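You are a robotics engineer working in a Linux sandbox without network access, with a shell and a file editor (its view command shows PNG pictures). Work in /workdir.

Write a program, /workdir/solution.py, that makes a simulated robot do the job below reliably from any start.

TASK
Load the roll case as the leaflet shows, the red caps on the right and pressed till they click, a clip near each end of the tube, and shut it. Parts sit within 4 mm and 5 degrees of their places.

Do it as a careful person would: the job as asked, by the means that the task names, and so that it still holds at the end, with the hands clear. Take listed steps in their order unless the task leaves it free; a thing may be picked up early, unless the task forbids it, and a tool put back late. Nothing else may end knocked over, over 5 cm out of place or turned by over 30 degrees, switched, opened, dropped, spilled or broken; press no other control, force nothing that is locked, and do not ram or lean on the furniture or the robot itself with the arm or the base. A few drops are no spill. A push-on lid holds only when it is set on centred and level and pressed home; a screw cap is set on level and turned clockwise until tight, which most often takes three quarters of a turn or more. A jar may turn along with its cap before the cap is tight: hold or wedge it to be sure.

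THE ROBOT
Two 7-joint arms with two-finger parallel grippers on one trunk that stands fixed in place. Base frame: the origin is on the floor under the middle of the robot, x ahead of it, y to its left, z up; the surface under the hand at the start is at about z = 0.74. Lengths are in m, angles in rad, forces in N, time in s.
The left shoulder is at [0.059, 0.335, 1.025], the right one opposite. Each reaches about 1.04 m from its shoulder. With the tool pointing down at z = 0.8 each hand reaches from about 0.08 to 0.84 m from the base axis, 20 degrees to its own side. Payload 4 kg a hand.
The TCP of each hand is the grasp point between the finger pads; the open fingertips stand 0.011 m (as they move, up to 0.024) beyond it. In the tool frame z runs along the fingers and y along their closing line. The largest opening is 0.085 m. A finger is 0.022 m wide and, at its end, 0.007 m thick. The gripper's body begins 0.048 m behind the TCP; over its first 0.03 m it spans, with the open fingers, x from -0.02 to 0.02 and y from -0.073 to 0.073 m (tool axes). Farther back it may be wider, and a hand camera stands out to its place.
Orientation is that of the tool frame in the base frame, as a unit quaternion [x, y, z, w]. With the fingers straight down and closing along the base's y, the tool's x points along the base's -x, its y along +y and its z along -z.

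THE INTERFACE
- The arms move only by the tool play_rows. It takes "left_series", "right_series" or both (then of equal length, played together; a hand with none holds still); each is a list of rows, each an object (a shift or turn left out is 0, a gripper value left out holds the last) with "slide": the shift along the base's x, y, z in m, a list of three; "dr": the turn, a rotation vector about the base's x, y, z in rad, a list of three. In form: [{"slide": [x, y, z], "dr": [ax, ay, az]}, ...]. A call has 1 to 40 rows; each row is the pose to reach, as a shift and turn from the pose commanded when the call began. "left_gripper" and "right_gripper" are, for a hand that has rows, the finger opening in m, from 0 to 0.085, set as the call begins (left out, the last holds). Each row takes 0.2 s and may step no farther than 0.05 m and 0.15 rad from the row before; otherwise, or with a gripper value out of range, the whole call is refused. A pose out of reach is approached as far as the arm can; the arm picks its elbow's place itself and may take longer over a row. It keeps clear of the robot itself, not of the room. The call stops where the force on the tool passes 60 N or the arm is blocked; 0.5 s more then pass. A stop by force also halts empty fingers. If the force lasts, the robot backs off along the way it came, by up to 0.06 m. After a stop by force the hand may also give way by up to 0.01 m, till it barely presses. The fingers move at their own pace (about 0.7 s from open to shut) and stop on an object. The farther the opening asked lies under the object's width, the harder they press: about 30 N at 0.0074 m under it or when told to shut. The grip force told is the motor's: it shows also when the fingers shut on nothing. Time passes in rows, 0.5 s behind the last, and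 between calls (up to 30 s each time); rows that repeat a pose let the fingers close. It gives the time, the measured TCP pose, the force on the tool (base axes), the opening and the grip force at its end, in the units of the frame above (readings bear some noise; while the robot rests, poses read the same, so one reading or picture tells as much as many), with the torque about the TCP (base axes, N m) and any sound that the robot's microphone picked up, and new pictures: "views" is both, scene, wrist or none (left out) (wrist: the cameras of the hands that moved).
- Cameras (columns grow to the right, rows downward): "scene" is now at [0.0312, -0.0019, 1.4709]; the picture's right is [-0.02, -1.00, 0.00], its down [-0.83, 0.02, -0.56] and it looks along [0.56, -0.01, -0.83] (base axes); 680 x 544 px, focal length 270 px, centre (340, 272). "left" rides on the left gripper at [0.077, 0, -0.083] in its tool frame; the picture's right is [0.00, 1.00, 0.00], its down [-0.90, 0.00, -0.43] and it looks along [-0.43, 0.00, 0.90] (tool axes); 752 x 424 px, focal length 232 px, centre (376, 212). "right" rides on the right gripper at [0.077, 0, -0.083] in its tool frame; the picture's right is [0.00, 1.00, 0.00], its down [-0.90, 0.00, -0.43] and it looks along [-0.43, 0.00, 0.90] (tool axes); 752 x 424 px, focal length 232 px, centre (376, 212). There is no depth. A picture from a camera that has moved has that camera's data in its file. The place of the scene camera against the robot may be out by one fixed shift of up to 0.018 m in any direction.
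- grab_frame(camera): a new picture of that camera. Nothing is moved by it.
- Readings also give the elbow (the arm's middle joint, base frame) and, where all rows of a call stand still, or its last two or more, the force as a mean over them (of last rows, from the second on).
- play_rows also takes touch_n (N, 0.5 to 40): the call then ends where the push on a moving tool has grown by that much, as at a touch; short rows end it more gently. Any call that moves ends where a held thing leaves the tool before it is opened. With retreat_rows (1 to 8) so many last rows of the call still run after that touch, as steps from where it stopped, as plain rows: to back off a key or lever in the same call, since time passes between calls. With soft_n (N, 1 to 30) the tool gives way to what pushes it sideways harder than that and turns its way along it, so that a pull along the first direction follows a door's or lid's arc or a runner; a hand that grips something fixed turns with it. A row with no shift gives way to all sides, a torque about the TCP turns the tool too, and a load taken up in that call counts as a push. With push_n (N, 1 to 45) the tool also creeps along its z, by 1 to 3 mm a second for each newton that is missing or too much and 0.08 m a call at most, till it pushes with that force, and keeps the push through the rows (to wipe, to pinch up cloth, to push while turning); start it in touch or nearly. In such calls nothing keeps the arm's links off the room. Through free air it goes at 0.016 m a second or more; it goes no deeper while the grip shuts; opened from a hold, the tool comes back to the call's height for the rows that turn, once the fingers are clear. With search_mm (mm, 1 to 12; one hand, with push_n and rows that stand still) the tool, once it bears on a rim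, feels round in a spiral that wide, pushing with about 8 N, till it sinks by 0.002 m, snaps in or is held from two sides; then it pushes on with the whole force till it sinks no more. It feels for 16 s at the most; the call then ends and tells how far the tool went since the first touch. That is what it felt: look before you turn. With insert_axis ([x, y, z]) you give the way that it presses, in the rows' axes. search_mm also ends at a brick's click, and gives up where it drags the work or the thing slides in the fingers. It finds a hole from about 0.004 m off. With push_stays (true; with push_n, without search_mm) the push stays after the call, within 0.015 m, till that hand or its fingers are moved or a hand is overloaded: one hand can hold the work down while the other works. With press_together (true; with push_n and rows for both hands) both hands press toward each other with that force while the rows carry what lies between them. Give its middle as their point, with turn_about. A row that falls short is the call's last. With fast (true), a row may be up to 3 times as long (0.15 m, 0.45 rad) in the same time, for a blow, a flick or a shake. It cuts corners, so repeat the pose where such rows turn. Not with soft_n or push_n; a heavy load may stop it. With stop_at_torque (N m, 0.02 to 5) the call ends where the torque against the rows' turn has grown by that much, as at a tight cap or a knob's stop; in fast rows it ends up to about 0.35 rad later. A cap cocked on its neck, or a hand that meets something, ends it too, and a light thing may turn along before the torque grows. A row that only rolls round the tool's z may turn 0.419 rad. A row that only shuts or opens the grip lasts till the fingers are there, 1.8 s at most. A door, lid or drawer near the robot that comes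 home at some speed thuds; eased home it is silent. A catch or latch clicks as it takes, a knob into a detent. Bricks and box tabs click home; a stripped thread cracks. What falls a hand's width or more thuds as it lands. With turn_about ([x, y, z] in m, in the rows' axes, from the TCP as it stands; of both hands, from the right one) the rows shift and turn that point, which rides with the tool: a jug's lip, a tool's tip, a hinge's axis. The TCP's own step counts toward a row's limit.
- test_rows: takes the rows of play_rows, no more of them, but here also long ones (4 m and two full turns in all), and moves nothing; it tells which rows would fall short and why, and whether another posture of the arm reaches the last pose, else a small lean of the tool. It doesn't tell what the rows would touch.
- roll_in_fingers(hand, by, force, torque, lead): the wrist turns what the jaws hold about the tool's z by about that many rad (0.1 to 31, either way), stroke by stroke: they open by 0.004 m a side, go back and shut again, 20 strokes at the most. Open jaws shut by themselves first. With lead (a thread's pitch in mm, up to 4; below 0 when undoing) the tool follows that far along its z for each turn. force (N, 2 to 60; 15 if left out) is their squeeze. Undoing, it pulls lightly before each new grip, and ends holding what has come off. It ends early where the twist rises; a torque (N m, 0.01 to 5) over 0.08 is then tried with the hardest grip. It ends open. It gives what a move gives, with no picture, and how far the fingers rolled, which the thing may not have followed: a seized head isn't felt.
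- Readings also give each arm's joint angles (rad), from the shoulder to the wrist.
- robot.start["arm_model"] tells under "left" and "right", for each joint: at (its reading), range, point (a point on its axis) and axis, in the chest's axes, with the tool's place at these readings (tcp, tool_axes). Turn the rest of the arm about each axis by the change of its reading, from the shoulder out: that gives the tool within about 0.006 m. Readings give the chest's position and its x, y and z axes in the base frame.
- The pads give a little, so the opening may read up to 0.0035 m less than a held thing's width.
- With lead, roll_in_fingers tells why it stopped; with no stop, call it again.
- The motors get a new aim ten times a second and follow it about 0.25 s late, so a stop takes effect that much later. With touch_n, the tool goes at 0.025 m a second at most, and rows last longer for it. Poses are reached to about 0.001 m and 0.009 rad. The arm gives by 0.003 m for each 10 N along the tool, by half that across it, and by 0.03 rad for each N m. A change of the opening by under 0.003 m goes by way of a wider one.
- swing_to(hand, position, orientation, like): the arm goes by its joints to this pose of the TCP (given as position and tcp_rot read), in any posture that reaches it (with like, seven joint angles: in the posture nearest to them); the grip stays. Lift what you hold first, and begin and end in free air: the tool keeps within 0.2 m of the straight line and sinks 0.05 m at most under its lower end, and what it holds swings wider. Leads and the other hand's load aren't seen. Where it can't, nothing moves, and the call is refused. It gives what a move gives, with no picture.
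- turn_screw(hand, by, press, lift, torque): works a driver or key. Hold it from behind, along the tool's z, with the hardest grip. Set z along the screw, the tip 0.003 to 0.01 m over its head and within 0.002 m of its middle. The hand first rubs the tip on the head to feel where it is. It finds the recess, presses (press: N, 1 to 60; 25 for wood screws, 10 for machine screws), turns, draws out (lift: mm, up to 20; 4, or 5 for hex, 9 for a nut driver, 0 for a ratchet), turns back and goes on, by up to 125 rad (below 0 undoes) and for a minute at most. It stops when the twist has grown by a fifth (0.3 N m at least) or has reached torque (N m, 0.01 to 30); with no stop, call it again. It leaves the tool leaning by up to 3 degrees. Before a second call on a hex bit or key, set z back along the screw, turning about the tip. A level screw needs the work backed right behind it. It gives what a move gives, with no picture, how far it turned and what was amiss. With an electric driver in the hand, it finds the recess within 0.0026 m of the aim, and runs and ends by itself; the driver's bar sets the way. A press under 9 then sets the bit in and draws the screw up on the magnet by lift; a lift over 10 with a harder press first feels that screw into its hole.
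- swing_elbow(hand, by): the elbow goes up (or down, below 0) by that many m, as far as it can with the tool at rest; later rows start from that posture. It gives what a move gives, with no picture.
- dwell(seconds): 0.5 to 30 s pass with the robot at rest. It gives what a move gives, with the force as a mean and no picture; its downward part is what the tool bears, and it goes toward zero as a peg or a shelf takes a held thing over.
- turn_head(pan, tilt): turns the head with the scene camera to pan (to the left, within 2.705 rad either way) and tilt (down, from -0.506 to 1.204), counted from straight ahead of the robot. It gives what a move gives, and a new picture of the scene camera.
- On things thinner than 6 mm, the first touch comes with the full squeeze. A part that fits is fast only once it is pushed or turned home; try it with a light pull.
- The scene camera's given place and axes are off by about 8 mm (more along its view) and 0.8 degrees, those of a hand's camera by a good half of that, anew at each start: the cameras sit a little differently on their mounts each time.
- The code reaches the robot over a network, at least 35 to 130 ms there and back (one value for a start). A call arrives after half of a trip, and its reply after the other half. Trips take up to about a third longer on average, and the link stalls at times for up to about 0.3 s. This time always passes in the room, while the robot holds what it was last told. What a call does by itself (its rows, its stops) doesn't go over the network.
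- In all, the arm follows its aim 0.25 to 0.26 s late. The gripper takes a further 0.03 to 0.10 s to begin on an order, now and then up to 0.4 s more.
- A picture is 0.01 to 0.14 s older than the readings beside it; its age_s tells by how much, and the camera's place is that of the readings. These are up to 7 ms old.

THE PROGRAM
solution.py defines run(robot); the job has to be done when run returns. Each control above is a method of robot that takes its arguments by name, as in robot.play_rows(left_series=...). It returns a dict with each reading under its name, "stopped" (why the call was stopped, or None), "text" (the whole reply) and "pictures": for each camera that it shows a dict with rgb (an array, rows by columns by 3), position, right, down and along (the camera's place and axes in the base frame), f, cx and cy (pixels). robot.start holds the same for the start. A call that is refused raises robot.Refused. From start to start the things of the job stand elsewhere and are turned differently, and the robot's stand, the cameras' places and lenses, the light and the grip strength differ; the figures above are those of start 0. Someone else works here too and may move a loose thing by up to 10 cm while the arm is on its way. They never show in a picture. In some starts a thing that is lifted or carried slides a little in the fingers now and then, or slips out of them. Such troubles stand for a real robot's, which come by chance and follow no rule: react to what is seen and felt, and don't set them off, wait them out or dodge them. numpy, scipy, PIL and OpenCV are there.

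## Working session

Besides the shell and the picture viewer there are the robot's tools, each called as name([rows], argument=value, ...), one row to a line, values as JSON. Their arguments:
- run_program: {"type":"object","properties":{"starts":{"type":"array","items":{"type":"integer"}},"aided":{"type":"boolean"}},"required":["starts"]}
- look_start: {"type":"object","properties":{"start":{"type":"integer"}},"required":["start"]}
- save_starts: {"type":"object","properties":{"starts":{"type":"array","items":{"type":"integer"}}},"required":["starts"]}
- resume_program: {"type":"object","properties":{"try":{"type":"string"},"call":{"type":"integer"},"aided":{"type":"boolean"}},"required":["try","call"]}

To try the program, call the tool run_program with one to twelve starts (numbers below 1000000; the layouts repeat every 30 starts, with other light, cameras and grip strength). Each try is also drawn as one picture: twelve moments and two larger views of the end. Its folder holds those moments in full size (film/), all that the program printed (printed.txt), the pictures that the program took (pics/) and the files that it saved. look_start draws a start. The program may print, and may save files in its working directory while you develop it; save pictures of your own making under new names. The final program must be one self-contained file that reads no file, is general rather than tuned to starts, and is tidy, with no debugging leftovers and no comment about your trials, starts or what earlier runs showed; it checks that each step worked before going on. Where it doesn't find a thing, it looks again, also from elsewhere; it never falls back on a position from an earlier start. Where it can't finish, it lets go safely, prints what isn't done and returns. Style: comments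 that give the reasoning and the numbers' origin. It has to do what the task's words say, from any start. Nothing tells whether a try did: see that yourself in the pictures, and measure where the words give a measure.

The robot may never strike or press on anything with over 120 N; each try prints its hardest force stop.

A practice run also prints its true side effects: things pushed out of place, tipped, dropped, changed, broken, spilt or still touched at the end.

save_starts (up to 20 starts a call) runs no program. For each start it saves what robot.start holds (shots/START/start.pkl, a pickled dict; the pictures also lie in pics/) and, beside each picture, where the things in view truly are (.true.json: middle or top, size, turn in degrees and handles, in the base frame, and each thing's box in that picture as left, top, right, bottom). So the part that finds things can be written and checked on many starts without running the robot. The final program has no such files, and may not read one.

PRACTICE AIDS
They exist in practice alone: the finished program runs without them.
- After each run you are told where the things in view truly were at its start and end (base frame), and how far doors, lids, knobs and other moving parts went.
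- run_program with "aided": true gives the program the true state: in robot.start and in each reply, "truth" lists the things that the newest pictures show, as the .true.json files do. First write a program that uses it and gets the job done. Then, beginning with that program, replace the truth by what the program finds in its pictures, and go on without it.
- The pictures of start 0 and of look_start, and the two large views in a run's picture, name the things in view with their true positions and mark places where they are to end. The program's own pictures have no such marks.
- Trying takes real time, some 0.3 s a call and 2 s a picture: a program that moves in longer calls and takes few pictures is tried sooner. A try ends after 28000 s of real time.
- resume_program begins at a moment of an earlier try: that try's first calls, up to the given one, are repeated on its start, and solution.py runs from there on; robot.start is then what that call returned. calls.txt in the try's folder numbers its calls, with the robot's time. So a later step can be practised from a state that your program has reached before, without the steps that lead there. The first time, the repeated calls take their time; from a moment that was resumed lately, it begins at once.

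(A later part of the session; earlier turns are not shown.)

View /workdir/dev/a.png

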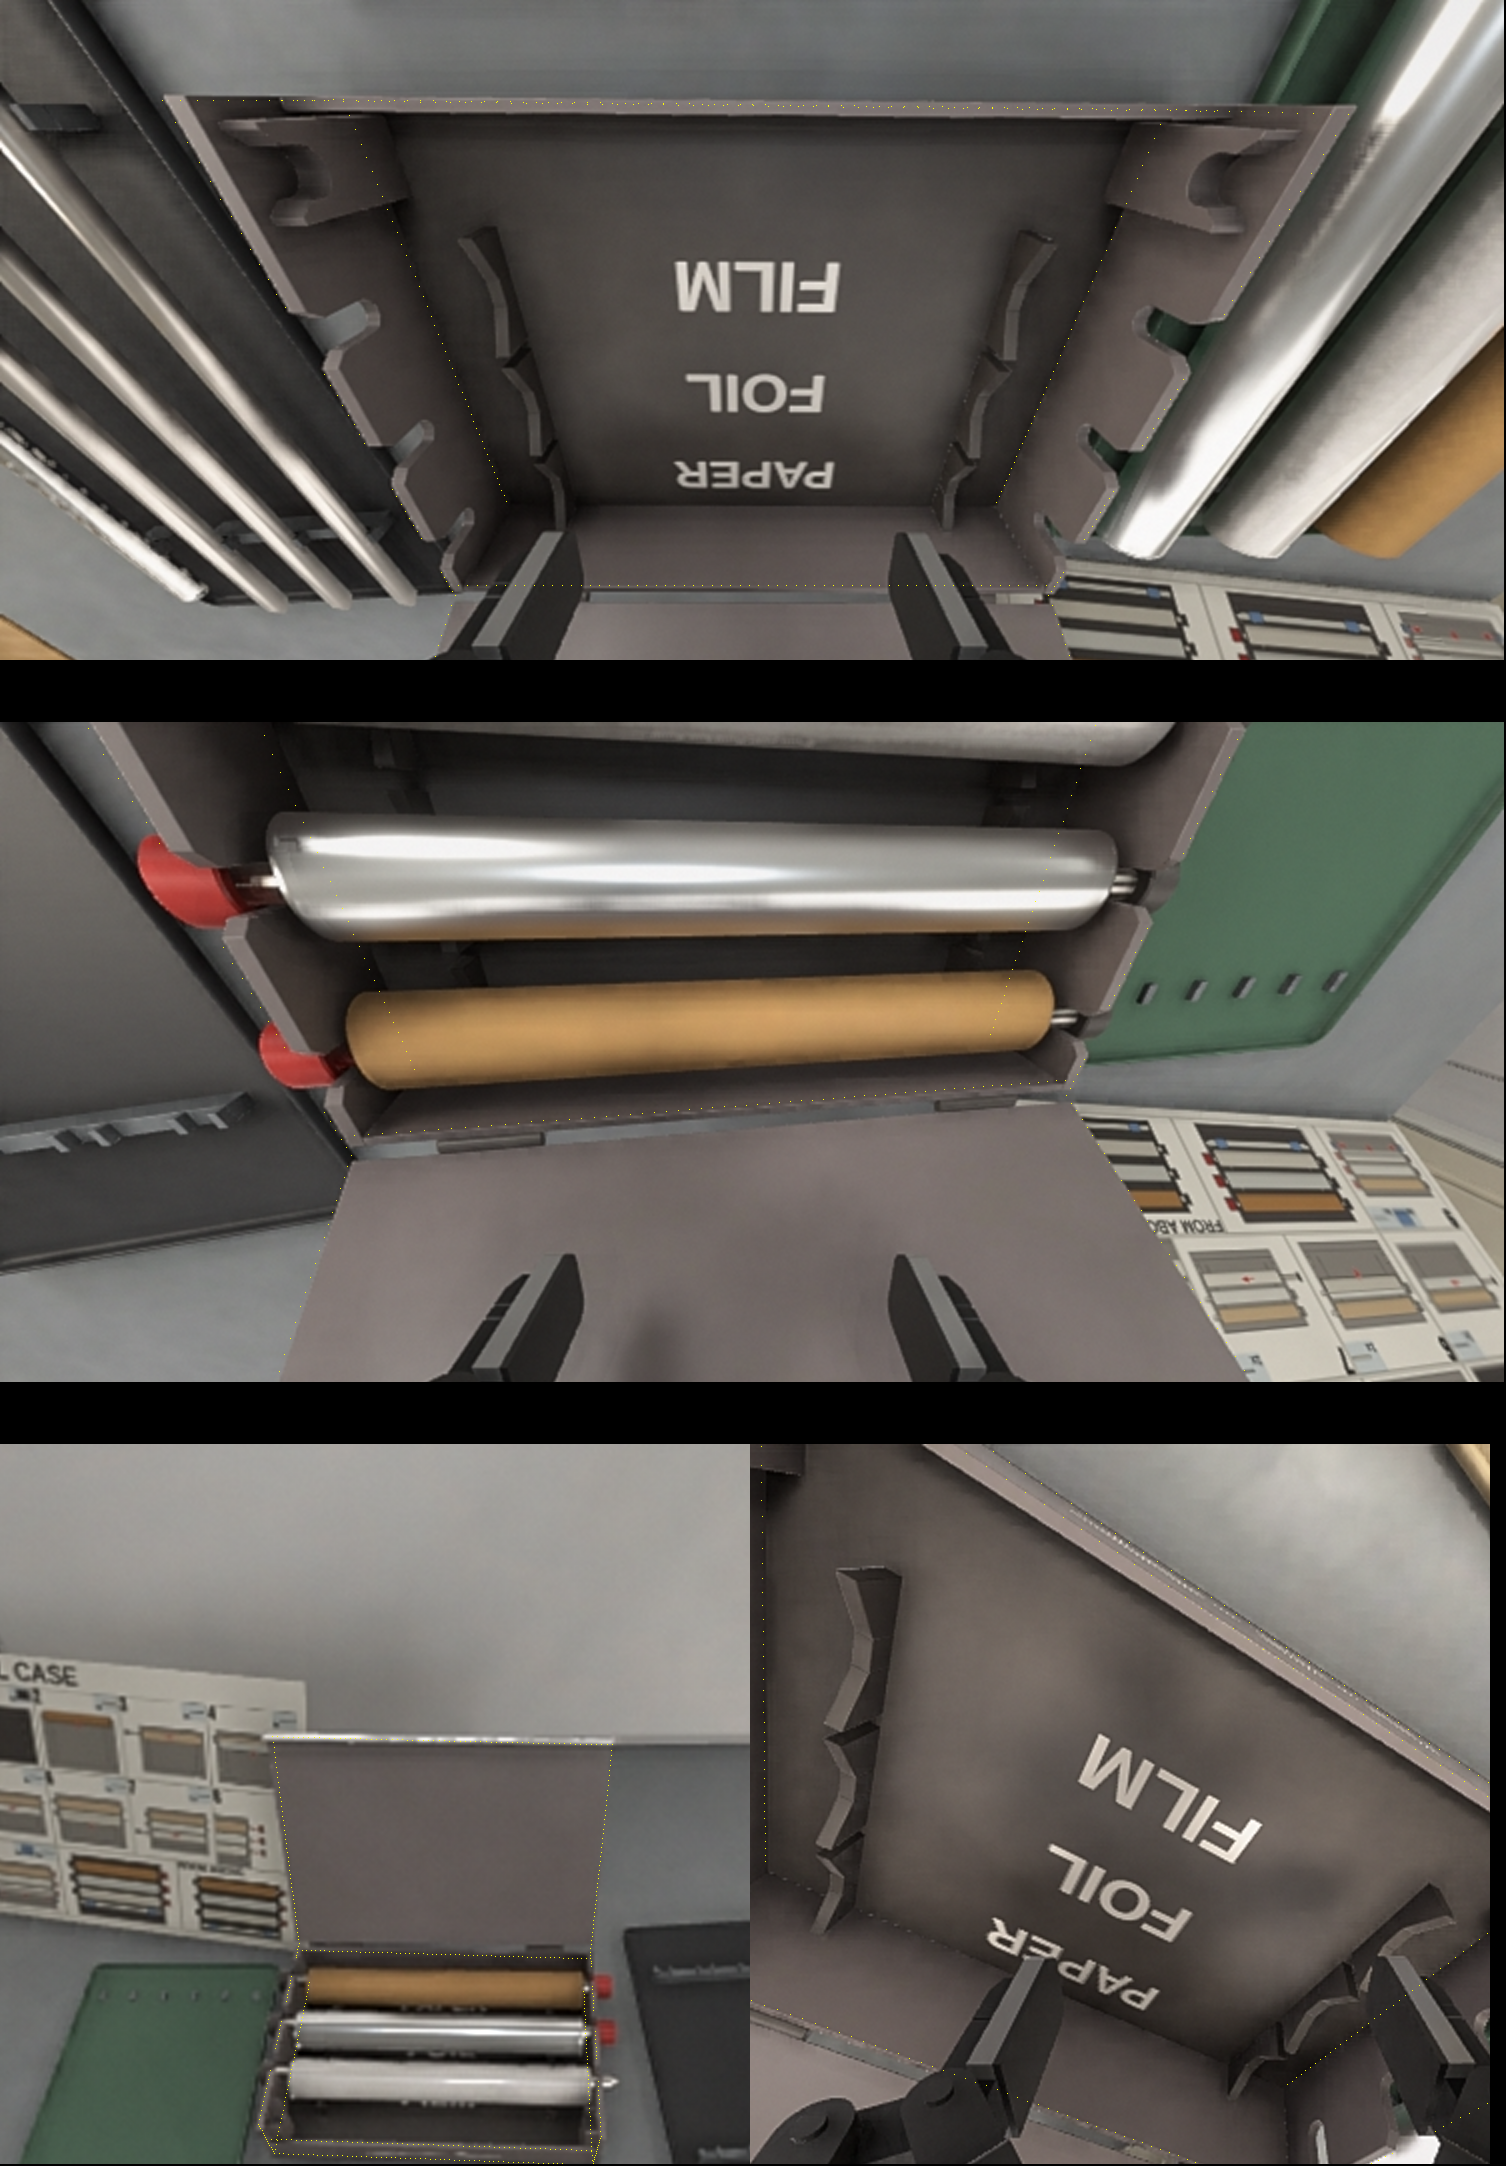

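```bash
cd /workdir; ls; wc -l src/*; cat build.sh; cat src/a_base.py src/b_parts.py
```

```text
build.sh
dev
pics
runs
shots
solution.py
src
src_023
start0
   73 src/a_base.py
   59 src/b_parts.py
  183 src/c_hand.py
   63 src/d1_picture.py
   72 src/d2_case.py
  112 src/d3_rods.py
   72 src/d4_fittings.py
  207 src/d5_sight.py
  145 src/d_aided.py
  319 src/e_job.py
   88 src/z_dev.py
 1393 total
#!/bin/bash
# build.sh [extra trailer files]
cd /workdir/src; cat a_base.py b_parts.py c_hand.py d1_picture.py d2_case.py d3_rods.py d4_fittings.py d5_sight.py e_job.py "$@" > ../solution.py
python -m pyflakes ../solution.py 2>/dev/null; python -c "import ast;ast.parse(open('/workdir/solution.py').read())"
import math

import cv2
import numpy as np
from scipy import ndimage, optimize
from scipy.spatial.transform import Rotation

# Lengths are in mm and angles in degrees, except where the robot is spoken to.
TABLE = 740.0
X, Y, Z = np.eye(3)
DOWN = np.diag([-1.0, 1.0, -1.0])       # fingers straight down, closing along the base's y


class Trouble(Exception):
    """A step did not work out. It may be tried again."""


def vec(*values):
    return np.array(values, float)


def norm(v):
    return float(np.linalg.norm(v))


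def unit(v):
    return v / norm(v)


def spin(vector):
    """Rotation matrix of a rotation vector in degrees."""
    return Rotation.from_rotvec(np.radians(vector)).as_matrix()


def spin_of(matrix):
    return np.degrees(Rotation.from_matrix(matrix).as_rotvec())


def heading(v):
    return math.degrees(math.atan2(v[1], v[0]))


def across(axis, lean=0.0):
    """Tool axes for gripping a rod from above: x along it, then rolled round it by lean."""
    z = spin(axis * lean) @ unit(axis * axis[2] - Z)
    return np.column_stack([axis, np.cross(z, axis), z])


class Pose:
    """A frame: origin p and axes R (as columns)."""

    def __init__(self, p, R):
        self.p, self.R = np.asarray(p, float), R

    def at(self, *xyz):
        return self.p + self.R @ vec(*xyz)

    def world(self, points):
        return self.p + np.asarray(points) @ self.R.T

    def local(self, points):
        return (np.asarray(points) - self.p) @ self.R

    def moved(self, shift):
        return Pose(self.p + shift, self.R)

    def back(self, distance):
        return self.moved(-distance * self.R[:, 2])


def placing(offset, point, R):
    """The tool pose with axes R that brings a spot given in tool axes to a point."""
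    return Pose(point - R @ offset, R)


# ---------------------------------------------------------------- the parts
# The case's frame: origin on the table under its middle, x to the hinge, y to the left.

WALL, RIM = 162.0, 68.0                 # outer face and top of the side walls, 5 mm thick
SLOT_Z, CRADLE_Z = 44.0, 36.0           # axis of a spindle in its slots, of a roll in its cradle
POCKET_X, POCKET_Z = -90.0, 51.5        # axis of the tube in its pockets
HINGE, LID, LID_OPEN = vec(112, 0, 68), 227.0, 112.0
CLIP_Y = 113.0                          # the clips' middles in the leaflet's view from above
HEAD = 14.0                             # length of a spindle's head
FINGER = 23.0                           # nearly shut fingertips stand this far beyond the TCP


class Kind:
    """A sort of part. All are cylinders."""

    def __init__(self, name, width, length):
        self.name, self.width, self.length = name, width, length


PAPER = Kind("parchment roll", 38, 300)
FOIL = Kind("aluminium foil roll", 37, 300)
FILM = Kind("clear film roll", 37, 300)
SPINDLE = Kind("roll spindle", 12, 356)
TUBE = Kind("guide tube", 14, 310)
CAP = Kind("spindle cap", 26, 20)
CLIP = Kind("guide clip", 21.5, 30)
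LANES = ((PAPER, 79.0), (FOIL, 21.0), (FILM, -37.0))    # the leaflet's order, and x of the slots


class Part:
    """A cylinder's middle and axis. The axis points to a spindle's tip and a cap's mouth.
    The score tells how clearly it was seen."""

    def __init__(self, kind, p, axis, score=0.0):
        self.kind, self.p, self.axis, self.score = kind, p, axis, score

    def end(self, side=1):
        return self.p + self.axis * side * self.kind.length / 2

    def within(self, frame):
        return Part(self.kind, frame.local(self.p), self.axis @ frame.R)

    def out_of(self, frame):
        return Part(self.kind, frame.world(self.p), frame.R @ self.axis)

    def toward(self, direction):
        return Part(self.kind, self.p, self.axis * (1 if self.axis @ direction >= 0 else -1), self.score)

    def gripped(self, tool):
        """The part in tool axes, once the flat pads have centred and squared it."""
        return Part(self.kind, tool.local(self.p) * (1, 0, 1), unit(self.axis @ tool.R * (1, 0, 1)))


def carrying(held, p, axis, lean):
    """The tool pose that gives a part held as `held` (tool axes) the middle p and this axis."""
    in_tool = np.column_stack([held.axis, Y, np.cross(held.axis, Y)])
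    return placing(held.p, p, across(axis, lean) @ in_tool.T)
```

```bash
cd /workdir; cat src/c_hand.py src/d1_picture.py
```

```text
# ---------------------------------------------------------------- the arms

POSTURE = vec(-1.5, 0.65, -1.3, 1.4, 0.6, 1.6, 1.5)     # joint angles of either arm when parked


class Hand:
    """One arm with its gripper and camera."""

    def __init__(self, robot, side, reading):
        self.robot, self.side, self.reading = robot, side, reading
        self.sign = 1 if side == "left" else -1
        self.shoulder = vec(59, 335 * self.sign, 1025)
        self.aim = self.pose                # where the tool was last asked to be
        self.mount = np.zeros(6)            # the camera's error on its mount
        self.heard = ""
        self.trail = []                     # while it holds something: its way since the grip

    @property
    def pose(self):
        return Pose(1000 * np.array(self.reading[self.side + "_position"]),
                    Rotation.from_quat(self.reading[self.side + "_tcp_rot"]).as_matrix())

    @property
    def gap(self):
        return 1000 * self.reading[self.side + "_finger_gap"]

    @property
    def force(self):
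        return np.array(self.reading[self.side + "_ft_force"])

    def split(self, R):
        """R as (lean, yaw). The last joint allows about 30 degrees of yaw one way and 300
        the other, mirrored between the arms, so the yaw is counted within that range."""
        axis = np.cross(-Z, R[:, 2])
        lean = axis / max(norm(axis), 1e-9) * math.degrees(math.atan2(norm(axis), -R[2, 2]))
        yaw = heading((spin(-lean) @ R @ DOWN)[:, 0])
        return np.append(lean, self.sign * ((self.sign * yaw + 45) % 360 - 45))

    def path(self, way, step, about):
        """Poses row by row through the waypoints; the spot `about` (tool axes) goes straight."""
        poses, last = [], self.aim
        for goal in way:
            a, b = self.split(last.R), self.split(goal.R)
            p, q = last.world(about), goal.world(about)
            angle = math.radians(norm(b[:3] - a[:3]) + abs(b[3] - a[3]))
            count = math.ceil(max(1, angle / 0.14 - 0.02, (norm(q - p) + angle * norm(about)) / step))
            for share in np.arange(1, count + 1) / count:
                c = a + (b - a) * share
                pose = placing(about, p + (q - p) * share, spin(c[:3]) @ spin(Z * c[3]) @ DOWN)
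                poses.append(self.drawn_in(pose, max(200, self.stretch(last), self.stretch(goal))))
            last = goal
        return poses

    def series(self, poses, origin):
        rows, last = [], np.zeros(3)
        for pose in poses:
            turn = spin_of(pose.R @ origin.R.T)
            if norm(turn - last) > 180:     # past half a turn the vector has flipped
                turn -= 360 * unit(turn)
            rows.append({"slide": ((pose.p - origin.p) / 1000).tolist(), "dr": np.radians(turn).tolist()})
            last = turn
        return {self.side + "_series": rows}

    def play(self, poses, origin, **options):
        """One call of rows. Tells whether it ran to its end."""
        reply = self.robot.play_rows(**self.series(poses, origin), **options)
        self.reading.update(reply)
        self.heard += " ".join(line for line in reply["text"].splitlines() if line.startswith("heard"))
        stop = reply["stopped"] or ""
        if stop or "out of reach" in reply["text"]:
            self.aim = self.pose
            if "as much as was asked" not in stop:
                raise Trouble(f"the {self.side} hand stopped short: {stop or 'out of reach'}")
        return not stop

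    def go(self, *way, grip=None, step=45, touch=None, hold=0, about=np.zeros(3)):
        """Move through the waypoints. False if a touch (in N) ended the move early."""
        poses = self.path(way, step, about)
        poses += poses[-1:] * hold
        options = {} if touch is None else {"touch_n": touch}
        if grip is not None:
            options[self.side + "_gripper"] = grip / 1000
        for first in range(0, len(poses), 20):      # 20 rows keep a call's turn under 180 degrees
            rows = poses[first:first + 20]
            if not self.play(rows, self.aim, **options):
                return False
            self.aim = rows[-1]
            if self.trail:
                self.trail += rows
        return True

    def grip(self, opening):
        self.go(self.aim, grip=opening)
        self.trail = [] if opening else [self.aim]

    def settle(self, about=np.zeros(3), within=0.8):
        """Friction in the joints leaves the tool a few mm off; ask again for what is missing.
        The correction stays in force for the moves that follow."""
        for _ in range(4):
            if norm(self.aim.world(about) - self.pose.world(about)) < within:
                break
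            self.play([self.aim] * 2, self.pose)

    def stretch(self, pose):
        """How far the wrist, 310 mm behind the TCP, is from the middle of its range (mm).
        It can be 245 to 735 mm from the shoulder."""
        return abs(norm(pose.back(310).p - self.shoulder) - 490)

    def drawn_in(self, pose, limit=200):
        """The pose, shifted level toward the shoulder if the arm would be stretched too far."""
        out = pose.back(310).p - self.shoulder
        allowed = math.sqrt(max((490 + limit) ** 2 - out[2] ** 2, 0))
        return pose.moved(-unit(out * vec(1, 1, 0)) * max(0.0, norm(out[:2]) - allowed))

    def can(self, *way):
        """Whether the arm can follow the waypoints from where it is."""
        if any(self.stretch(pose) > 232 for pose in way):
            return False
        poses = self.path(way, 150, np.zeros(3))
        poses = [poses[k] for k in np.unique(np.linspace(0, len(poses) - 1, 40).round().astype(int))]
        reply = self.robot.test_rows(**self.series(poses, self.aim))
        return not reply.get(self.side + " hand would fall short")

    def choose(self, ways):
        """The first of several lists of waypoints that the arm can follow."""
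        for way in ways:
            if self.can(*way):
                return way
        raise Trouble(f"out of the {self.side} hand's reach")

    def rise(self, height=TABLE + 190):
        """The pose straight above the present one at which it is safe to travel."""
        return self.aim.moved(Z * max(0.0, height - self.aim.p[2]))

    def swivel(self):
        """How far the elbow is swung outward from its highest place (degrees), and how far
        that place is above the middle of the elbow's circle (mm)."""
        line = unit(self.pose.back(310).p - self.shoulder)
        out = unit(np.cross(Z, line))
        up = np.cross(line, out)
        elbow = 1000 * np.array(self.reading[self.side + "_elbow"]) - self.shoulder
        return (math.degrees(math.atan2(elbow @ out * self.sign, elbow @ up)),
                math.hypot(elbow @ out, elbow @ up) * up[2])

    def trim_elbow(self):
        """Rows let the elbow drift. Over the top, the shoulder or the wrist turns inside out
        and runs into its stops later, so the elbow is kept some 45 degrees outward."""
        angle, height = self.swivel()
        if 3 < angle < 30 or angle > 70 and self.aim.R[2, 2] < -0.8:
            by = height * (math.cos(math.radians(45)) - math.cos(math.radians(angle)))
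            self.reading.update(self.robot.swing_elbow(hand=self.side, by=by / 1000))

    def travel(self, *way, grip=None):
        """A long move through free air."""
        poses = self.path(way, 45, np.zeros(3))
        for first in range(0, len(poses), 6):
            self.trim_elbow()
            self.go(*poses[first:first + 6], grip=grip, step=48)
        self.trim_elbow()

    def park(self):
        """Aside, out of the other arm's way and of the head camera's sight."""
        place = vec(400, 600 * self.sign, 1070)
        if norm(self.aim.p - place) > 5:
            yaw = np.clip(self.sign * self.split(self.aim.R)[3], 0, 230) * self.sign
            try:
                self.travel(self.rise(), Pose(place, spin(Z * yaw) @ DOWN))
            except Trouble:
                pass                        # a joint is at its end; the swing gets round that
        angles = np.array(self.reading[self.side + "_joint angles"])
        if abs(angles - POSTURE)[:6].max() > 0.9 or angles[6] < -2 or norm(self.aim.p - place) > 5:
            for yaw in (135, 45, 225):
                pose = Pose(place, spin(Z * yaw * self.sign) @ DOWN)
                try:
                    self.reading.update(self.robot.swing_to(
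                        hand=self.side, position=(place / 1000).tolist(), like=POSTURE.tolist(),
                        orientation=Rotation.from_matrix(pose.R).as_quat().tolist()))
                except self.robot.Refused:
                    continue
                self.aim = pose
                break


# ---------------------------------------------------------------- pictures

def grid(origin, down, right, rows, columns):
    """Points origin + r * down + c * right for all given r and c."""
    return origin + np.asarray(rows)[:, None, None] * down + np.asarray(columns)[None, :, None] * right


def steps(half, step=1.0):
    """Evenly spaced values from -half to half, with 0 among them."""
    return np.arange(-round(half / step), round(half / step) + 1) * step


def peak(values, places):
    """The place of the greatest value, between the samples if need be."""
    k = int(np.argmax(values))
    if 0 < k < len(values) - 1:
        a, b, c = values[k - 1:k + 2]
        return places[k] + (places[1] - places[0]) * (a - c) / min(2 * (a - 2 * b + c), -1e-9)
    return places[k]


class Picture:
    """A pinhole camera's picture. `mount` corrects the camera's given place (3 shifts, 3 turns)."""

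    def __init__(self, shot, mount):
        self.rgb = np.asarray(shot["rgb"], np.float32)
        self.given = Pose(1000 * np.array(shot["position"]),
                          np.column_stack([shot["right"], shot["down"], shot["along"]]))
        self.f, self.centre = shot["f"], vec(shot["cx"], shot["cy"]) - 0.5
        self.correct(mount)

    def correct(self, mount):
        self.eye = Pose(self.given.world(mount[:3]), self.given.R @ spin(mount[3:]))

    def pixels(self, points):
        q = self.eye.local(points)
        return self.centre + self.f * q[..., :2] / np.maximum(q[..., 2:], 1)

    def spot(self, pixel, z):
        """Where the ray of a pixel meets the height z."""
        ray = self.eye.R @ np.append((pixel - self.centre) / self.f, 1)
        return self.eye.p + ray * (z - self.eye.p[2]) / min(ray[2], -0.01)

    def colours(self, points):
        """The colours seen at a grid of points."""
        return cv2.remap(self.rgb, self.pixels(points).astype(np.float32), None, cv2.INTER_LINEAR,
                         borderMode=cv2.BORDER_REPLICATE)

    def shows(self, points):
        """Which points are in the picture. In a hand's, the gripper fills the rows below 240."""
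        u, v = np.moveaxis(self.pixels(points), -1, 0)
        height, width = self.rgb.shape[:2]
        return (u > 1) & (u < width - 2) & (v > 1) & (v < (height - 2 if height > 500 else 240))


def meeting(pictures, points):
    """Where the cameras' rays through one point each come nearest to each other."""
    rays = [unit(point - picture.eye.p) for picture, point in zip(pictures, points)]
    off_ray = [np.eye(3) - np.outer(ray, ray) for ray in rays]
    level = np.outer(Z, Z) * 1e-3           # a single ray leaves the height as it is
    return np.linalg.solve(sum(off_ray) + level, sum(m @ p for m, p in zip(off_ray, points)) + level @ points[0])
```

```bash
cd /workdir; cat src/d2_case.py src/d5_sight.py
```

```text
# ---------------------------------------------------------------- finding the case
# PAPER, FOIL and FILM are printed in white on the dark floor of the case. They give its
# place, and seen from several sides they also give the hand cameras' errors on their mounts.

PRINT_Z = 6.3
WORDS = ((79, 48), (21, 37), (-37, 38))     # x and half length of each word, 20 mm tall
LETTERS = vec((80.8, 40.7), (78.1, 21.6), (80.9, 2.5), (78.9, -16.9), (79.8, -37.7),
              (22.8, 29.5), (21.1, 4.8), (21.1, -12.7), (18.4, -24.4),
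              (-35.2, 30.5), (-37.0, 13.7), (-39.7, 1.9), (-36.9, -25.4))


def floor_of(case, xs, ys):
    return grid(case.at(0, 0, PRINT_Z), case.R[:, 0], case.R[:, 1], xs, ys)


def find_print(picture, guess, reach, turn):
    """The case's pose that fits the three words best, within reach (mm) and turn of a guess."""
    xs, ys = steps(94, 2), steps(76, 2)
    bars = sum(np.outer(abs(xs - x) <= 10, abs(ys) <= half) for x, half in WORDS)[xs > -70]
    bars = cv2.GaussianBlur(bars.astype(np.float32), None, 1)
    best = 0.0, None
    for angle in steps(turn, 2):
        case = Pose(guess.p, guess.R @ spin(Z * angle))
        us, vs = steps(94 + reach, 2)[np.sum(xs <= -70):], steps(76 + reach, 2)
        grey = cv2.morphologyEx(picture.colours(floor_of(case, us, vs)).min(2), cv2.MORPH_CLOSE, np.ones((5, 5)))
        fit = cv2.matchTemplate(grey, bars, cv2.TM_CCOEFF_NORMED)
        i, j = np.unravel_index(fit.argmax(), fit.shape)
        if fit[i, j] > best[0]:
            shift = case.R @ vec(peak(fit[:, j], steps(reach, 2)), peak(fit[i], steps(reach, 2)), 0)
            best = fit[i, j], case.moved(shift)
    if best[0] < 0.55:
        raise Trouble("the case's print is not in sight")
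    return best[1]


def find_letters(picture, case):
    """The letters that stand alone near their places: their points in the case, and pixels."""
    xs, ys = steps(100, 0.5), steps(64, 0.5)
    floor = floor_of(case, xs, ys)
    grey = picture.colours(floor).mean(2)
    strokes = cv2.morphologyEx(grey, cv2.MORPH_TOPHAT, np.ones((25, 25), np.uint8))
    brightest = np.maximum(cv2.dilate(cv2.blur(strokes, (3, 3)), np.ones((31, 31), np.uint8)), 40)
    _, _, stats, middles = cv2.connectedComponentsWithStats((strokes > brightest / 2).astype(np.uint8))
    found = []
    for (_, _, width, height, _), (column, row) in zip(stats[1:], middles[1:]):
        spot = vec(xs[0] + row / 2, ys[0] + column / 2)
        k = np.argmin(np.hypot(*(LETTERS - spot).T))
        if norm(LETTERS[k] - spot) < 6 and 34 < height < 48 and width < 56:
            found.append((np.append(LETTERS[k], PRINT_Z), picture.pixels(case.at(*spot, PRINT_Z))))
    return found


def adjust(case, views):
    """The case's pose and the cameras' errors that explain the letters of all views best.
    `views` has a list of (picture, letters) for each camera. Also gives the misfit in pixels."""
    def unpack(v):
        return Pose(case.p + vec(v[0], v[1], 0), case.R @ spin(Z * v[2])), v[3:].reshape(-1, 6)

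    def misfit(v):
        pose, mounts = unpack(v)
        errors = [v[3:] / np.tile((20, 20, 20, 2, 2, 2), len(views))]
        for mount, pictures in zip(mounts, views):
            for picture, letters in pictures:
                picture.correct(mount)
                points, pixels = map(np.array, zip(*letters))
                errors.append((picture.pixels(pose.world(points)) - pixels).ravel())
        return np.concatenate(errors)

    fit = optimize.least_squares(misfit, np.zeros(3 + 6 * len(views)), loss="soft_l1", f_scale=0.4)
    return *unpack(fit.x), float(np.median(abs(misfit(fit.x))))


# ---------------------------------------------------------------- where to look from

EYE = Pose(vec(77, 0, -83), spin(Y * -25.5) @ np.column_stack([Y, -X, Z]))     # in the tool's axes
GAZE = spin(Y * -8) @ Z                 # the middle of what the gripper leaves in sight
WORKPLACE = vec(480, 0, TABLE)          # with 620 mm round it, all that the hands can reach
HEAD_TURNS = ((0, 0.95), (0.35, 0.85), (-0.35, 1.05))


class Sight:
    """Finds things: roughly with the head's camera, then closely with a hand's."""

    def __init__(self, robot, left, right):
        self.robot, self.left, self.right = robot, left, right
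        self.case = None
        self.head_error = np.zeros(3)

    def look(self, hand):
        return Picture(self.robot.grab_frame(camera=hand.side)["pictures"][hand.side], hand.mount)

    def overviews(self):
        """Pictures of the table, each with the head turned elsewhere."""
        for pan, tilt in HEAD_TURNS:
            picture = Picture(self.robot.turn_head(pan=pan, tilt=tilt)["pictures"]["scene"], np.zeros(6))
            picture.correct(np.append(self.head_error @ picture.given.R, np.zeros(3)))
            yield picture

    def view(self, hand, target, yaws, distance, aside=0.0):
        """A picture of the target from above, the camera `aside` along the fingers' closing line.
        The hand takes the first yaw that suits, and leans if the arm is too short or too long."""
        level = unit((target - hand.shoulder) * vec(1, 1, 0))
        poses = []
        for lean in (0, 15, -15, 30):
            for yaw in yaws:
                R = spin(np.cross(level, Z) * lean) @ spin(Z * yaw) @ DOWN
                poses.append(placing(EYE.p + GAZE * distance - Y * aside, target, R))
        hand.go(hand.rise(), grip=85)
        hand.travel(*hand.choose([pose.moved(Z * max(0, TABLE + 190 - pose.p[2])), pose] for pose in poses
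                                 if hand.stretch(pose) < 220 and self.clear_of_case(pose, 85)))
        return self.look(hand)

    def clear_of_case(self, pose, opening):
        """Whether the fingers, their links and the camera keep off the case and its open lid."""
        corners = [(11, opening / 2 + 7, FINGER - 12 * (opening / 85) ** 2), (11, opening / 2 + 14, -15), (20, opening / 2 + 35, -35),
                   (20, 73, -48), (45, 45, -120)]
        points = [(x * i, y * j, z) for x, y, z in corners for i in (1, -1) for j in (1, -1)]
        x, y, z = self.case.local(pose.world(points + [(100, 25, -70), (100, -25, -70)])).T
        box = (abs(x) < 110) & (abs(y) < WALL + 22) & (z < np.where((x < -100) & (abs(y) < WALL - 8), 40, RIM + 4))
        lid = (x > HINGE[0] - 15 + 0.4 * (z - RIM)) & (abs(y) < WALL + 15) & (z < RIM + LID)
        return not (box | lid).any()

    def on_table(self, part):
        """Whether a part is neither in the case nor one of the pictures on the leaflet behind it."""
        x, y, _ = self.case.local(part.p)
        return x < 130 and (x < -112 or abs(y) > WALL + 30) and part.p[0] > 150 and abs(part.p[1]) < 540

    def survey(self):
        """Find the case, and by it the errors of all three cameras."""
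        for picture in self.overviews():
            try:
                rough = self.case = find_print(picture, Pose(WORKPLACE, np.eye(3)), 260, 40)
                break
            except Trouble:
                continue
        else:
            raise Trouble("the case is not in sight")
        views = [self.views_of_print(hand) for hand in (self.right, self.left)]
        self.case, (self.right.mount, self.left.mount), misfit = adjust(self.case, views)
        if misfit > 0.6:
            raise Trouble("the views of the case do not agree")
        self.head_error += self.case.p - rough.p

    def views_of_print(self, hand):
        """Turned and leaning views, the highest first: they tell a camera's error from the case's."""
        views = []
        for x, y, z, yaw, lean in ((-20, 0, 150, 0, 10), (-40, 30, 100, 30, 10), (-10, -50, 150, 90, 0),
                                   (-50, 20, 120, 150, 0), (-20, 0, 95, 90, 22), (0, 10, 105, 0, 25)):
            pose = Pose(self.case.at(x, y * hand.sign, z),
                        self.case.R @ spin(Y * -lean) @ spin(Z * yaw * hand.sign) @ DOWN)
            pose = hand.drawn_in(pose, 215)
            if not (self.clear_of_case(pose, 85) and hand.can(pose)):
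                continue
            hand.travel(pose, grip=85)
            picture = self.look(hand)
            try:
                self.case = find_print(picture, self.case, 60, 4)
            except Trouble:
                continue
            letters = find_letters(picture, self.case)
            if len(letters) >= 5:
                views.append((picture, letters))
        hand.park()
        if len(views) < 3:
            raise Trouble(f"the {hand.side} camera cannot read the case's print")
        return views

    def rod(self, kind):
        """A loose roll, spindle or tube; of several, the leftmost."""
        thick = kind.width > 20
        like, level = (FOIL, Z * 22) if thick else (SPINDLE, Z * 24)    # axes' heights in the trays
        for turn, picture in zip((30, 90, 90), self.overviews()):
            rough = [rod for rod in spot_rods(picture, like, WORKPLACE + level, 620, turn)
                     if rod.score > 10 / turn and self.on_table(rod)]
            while rough:
                first = rough[0]
                group = [rod for rod in rough[:4] if norm(rod.p - first.p) < 170 and abs(rod.axis @ first.axis) > 0.98]
                rough = [rod for rod in rough if rod not in group]
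                hand = self.left if first.p[1] > 0 else self.right
                try:
                    return hand, self.rod_among(hand, kind, group)
                except Trouble:
                    hand.park()
        raise Trouble(f"no {kind.name} is in sight")

    def rod_among(self, hand, kind, group):
        """Look at some rods from two places, the picture's long side along them."""
        like, axis = group[0].kind, group[0].toward(X).axis
        middle = (max(group, key=lambda rod: rod.p[1]).p + min(group, key=lambda rod: rod.p[1]).p) / 2
        yaws = [heading(axis) + 90 * hand.sign, heading(axis) - 90 * hand.sign]
        top = self.view(hand, middle, yaws, 270)
        slanted = self.view(hand, middle, [heading(axis), heading(axis) + 180], 300, 110 * hand.sign)
        rods = []
        for rod in spot_rods(top, like, middle, 130, 6, axis)[:len(group) + 1]:
            if rod.score > 0.3:
                rod = fit_sides(top, rod, Z, (-135, 135), 6)
                rods.append(tell_apart(top, rod))
        rods = [rod for rod in sort_rolls(rods, (top, slanted)) if rod.kind is kind and rod.score > 1.5]
        if not rods:
            raise Trouble(f"none of these is the {kind.name}")
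        rod = max(rods, key=lambda rod: rod.p[1])
        p = meeting((top, slanted), (rod.p, fit_sides(slanted, rod, Z, (-100, 100), 10).p))
        if p[2] < rod.p[2] - 8:             # it is not in its tray's rests
            rod.p = vec(p[0], p[1], max(p[2], TABLE + kind.width / 2))
        return rod

    def held_rod(self, holder, observer, held):
        """How a rod sits in the holder's fingers. The other hand looks at its end from the front,
        where the plain lid is behind it."""
        kind, tool = held.kind, holder.pose
        part = held.out_of(tool).toward(-Y * holder.sign)
        ways = []
        for lean in (50, 42, 34):
            for distance, yaw in ((215, 0), (215, 20), (190, 0)):
                R = self.case.R @ spin(Z * yaw * -observer.sign) @ spin(Y * -lean) @ DOWN
                pose = placing(EYE.p + spin(Y * -17) @ Z * distance, part.end() - part.axis * 25, R)
                ways.append([observer.rise(), pose.back(60), pose])
        observer.travel(*observer.choose(ways))
        picture = self.look(observer)
        grip = (tool.p - part.p) @ part.axis
        part = fit_sides(picture, part, tool.R[:, 1], (max(kind.length / 2 - 170, 30), kind.length / 2 - 12),
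                         (kind.length / 2 - grip) / 10, grip)
        ended = fit_ends(picture, part, (kind.length / 2,), 15)
        if part.score < 2.5 or ended.score < 1.5:
            raise Trouble(f"the {kind.name} is not seen in the {holder.side} hand")
        return ended.within(tool).toward(X), picture

    def laid(self, kind, x, z):
        """A roll or the tube as it lies in the case, and the picture of it."""
        part = Part(kind, self.case.at(x, 0, z), self.case.R[:, 1])
        picture = self.view(self.right, part.p, [heading(self.case.R[:, 0])], 215)
        part = fit_sides(picture, part, Z, (-135, 135), 10)
        ended = fit_ends(picture, part, (-kind.length / 2, kind.length / 2), 7)
        if part.score < 2.5:
            raise Trouble(f"the {kind.name} is not seen in its place")
        return ended, picture

    def fitting(self, hand, kind):
        """A loose cap or clip, the one most to this hand's side, and a picture from over it."""
        for least, picture in zip((0.17, 0.14, 0.1), self.overviews()):
            rough = [part for part in spot_fittings(picture, kind, WORKPLACE + Z * 15, 560)
                     if part.score > least and self.on_table(part)]
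            for part in sorted(rough[:3], key=lambda part: -part.p[1] * hand.sign):
                try:
                    return self.fitting_near(hand, part)
                except Trouble:
                    continue
            hand.park()
        raise Trouble(f"no {kind.name} is in sight")

    def fitting_near(self, hand, rough):
        kind = rough.kind
        yaws = [yaw * hand.sign for yaw in (60, 100, 20, 150, 200)]
        slanted = self.view(hand, rough.p, yaws, 170, 100 * hand.sign)
        top = self.view(hand, rough.p, yaws, 180)
        near = [part for part in spot_fittings(top, kind, rough.p, 70) if part.score > 0.12]
        if not near:
            raise Trouble(f"the {kind.name} is gone")
        x, y, _ = min(near, key=lambda part: norm(part.p - rough.p)).p
        guesses = [Part(kind, vec(x, y, TABLE + 2 + kind.length / 2), -Z)]
        guesses += [Part(kind, vec(x, y, TABLE + 2 + kind.width / 2), spin(Z * yaw) @ X) for yaw in range(0, 180, 6)]
        part = max((match_outline(top, guess, 5) for guess in guesses), key=lambda part: part.score)
        part = fit_fitting((top, slanted), part, 5)
        if part.score < 0.75:
            raise Trouble(f"this is no {kind.name}")
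        return part, top

    def confirm(self, hand, part):
        """Someone may have moved the part since it was found."""
        picture = self.look(hand)
        if part.kind.length < 100:
            there = match_outline(picture, part, 4).score > 0.63
        else:
            grip = (hand.pose.p - part.p) @ part.axis
            there = fit_sides(picture, part, Z, (grip - 20, grip + 90), 4).score > 2.5
        if not there:
            raise Trouble(f"the {part.kind.name} has been moved")
```

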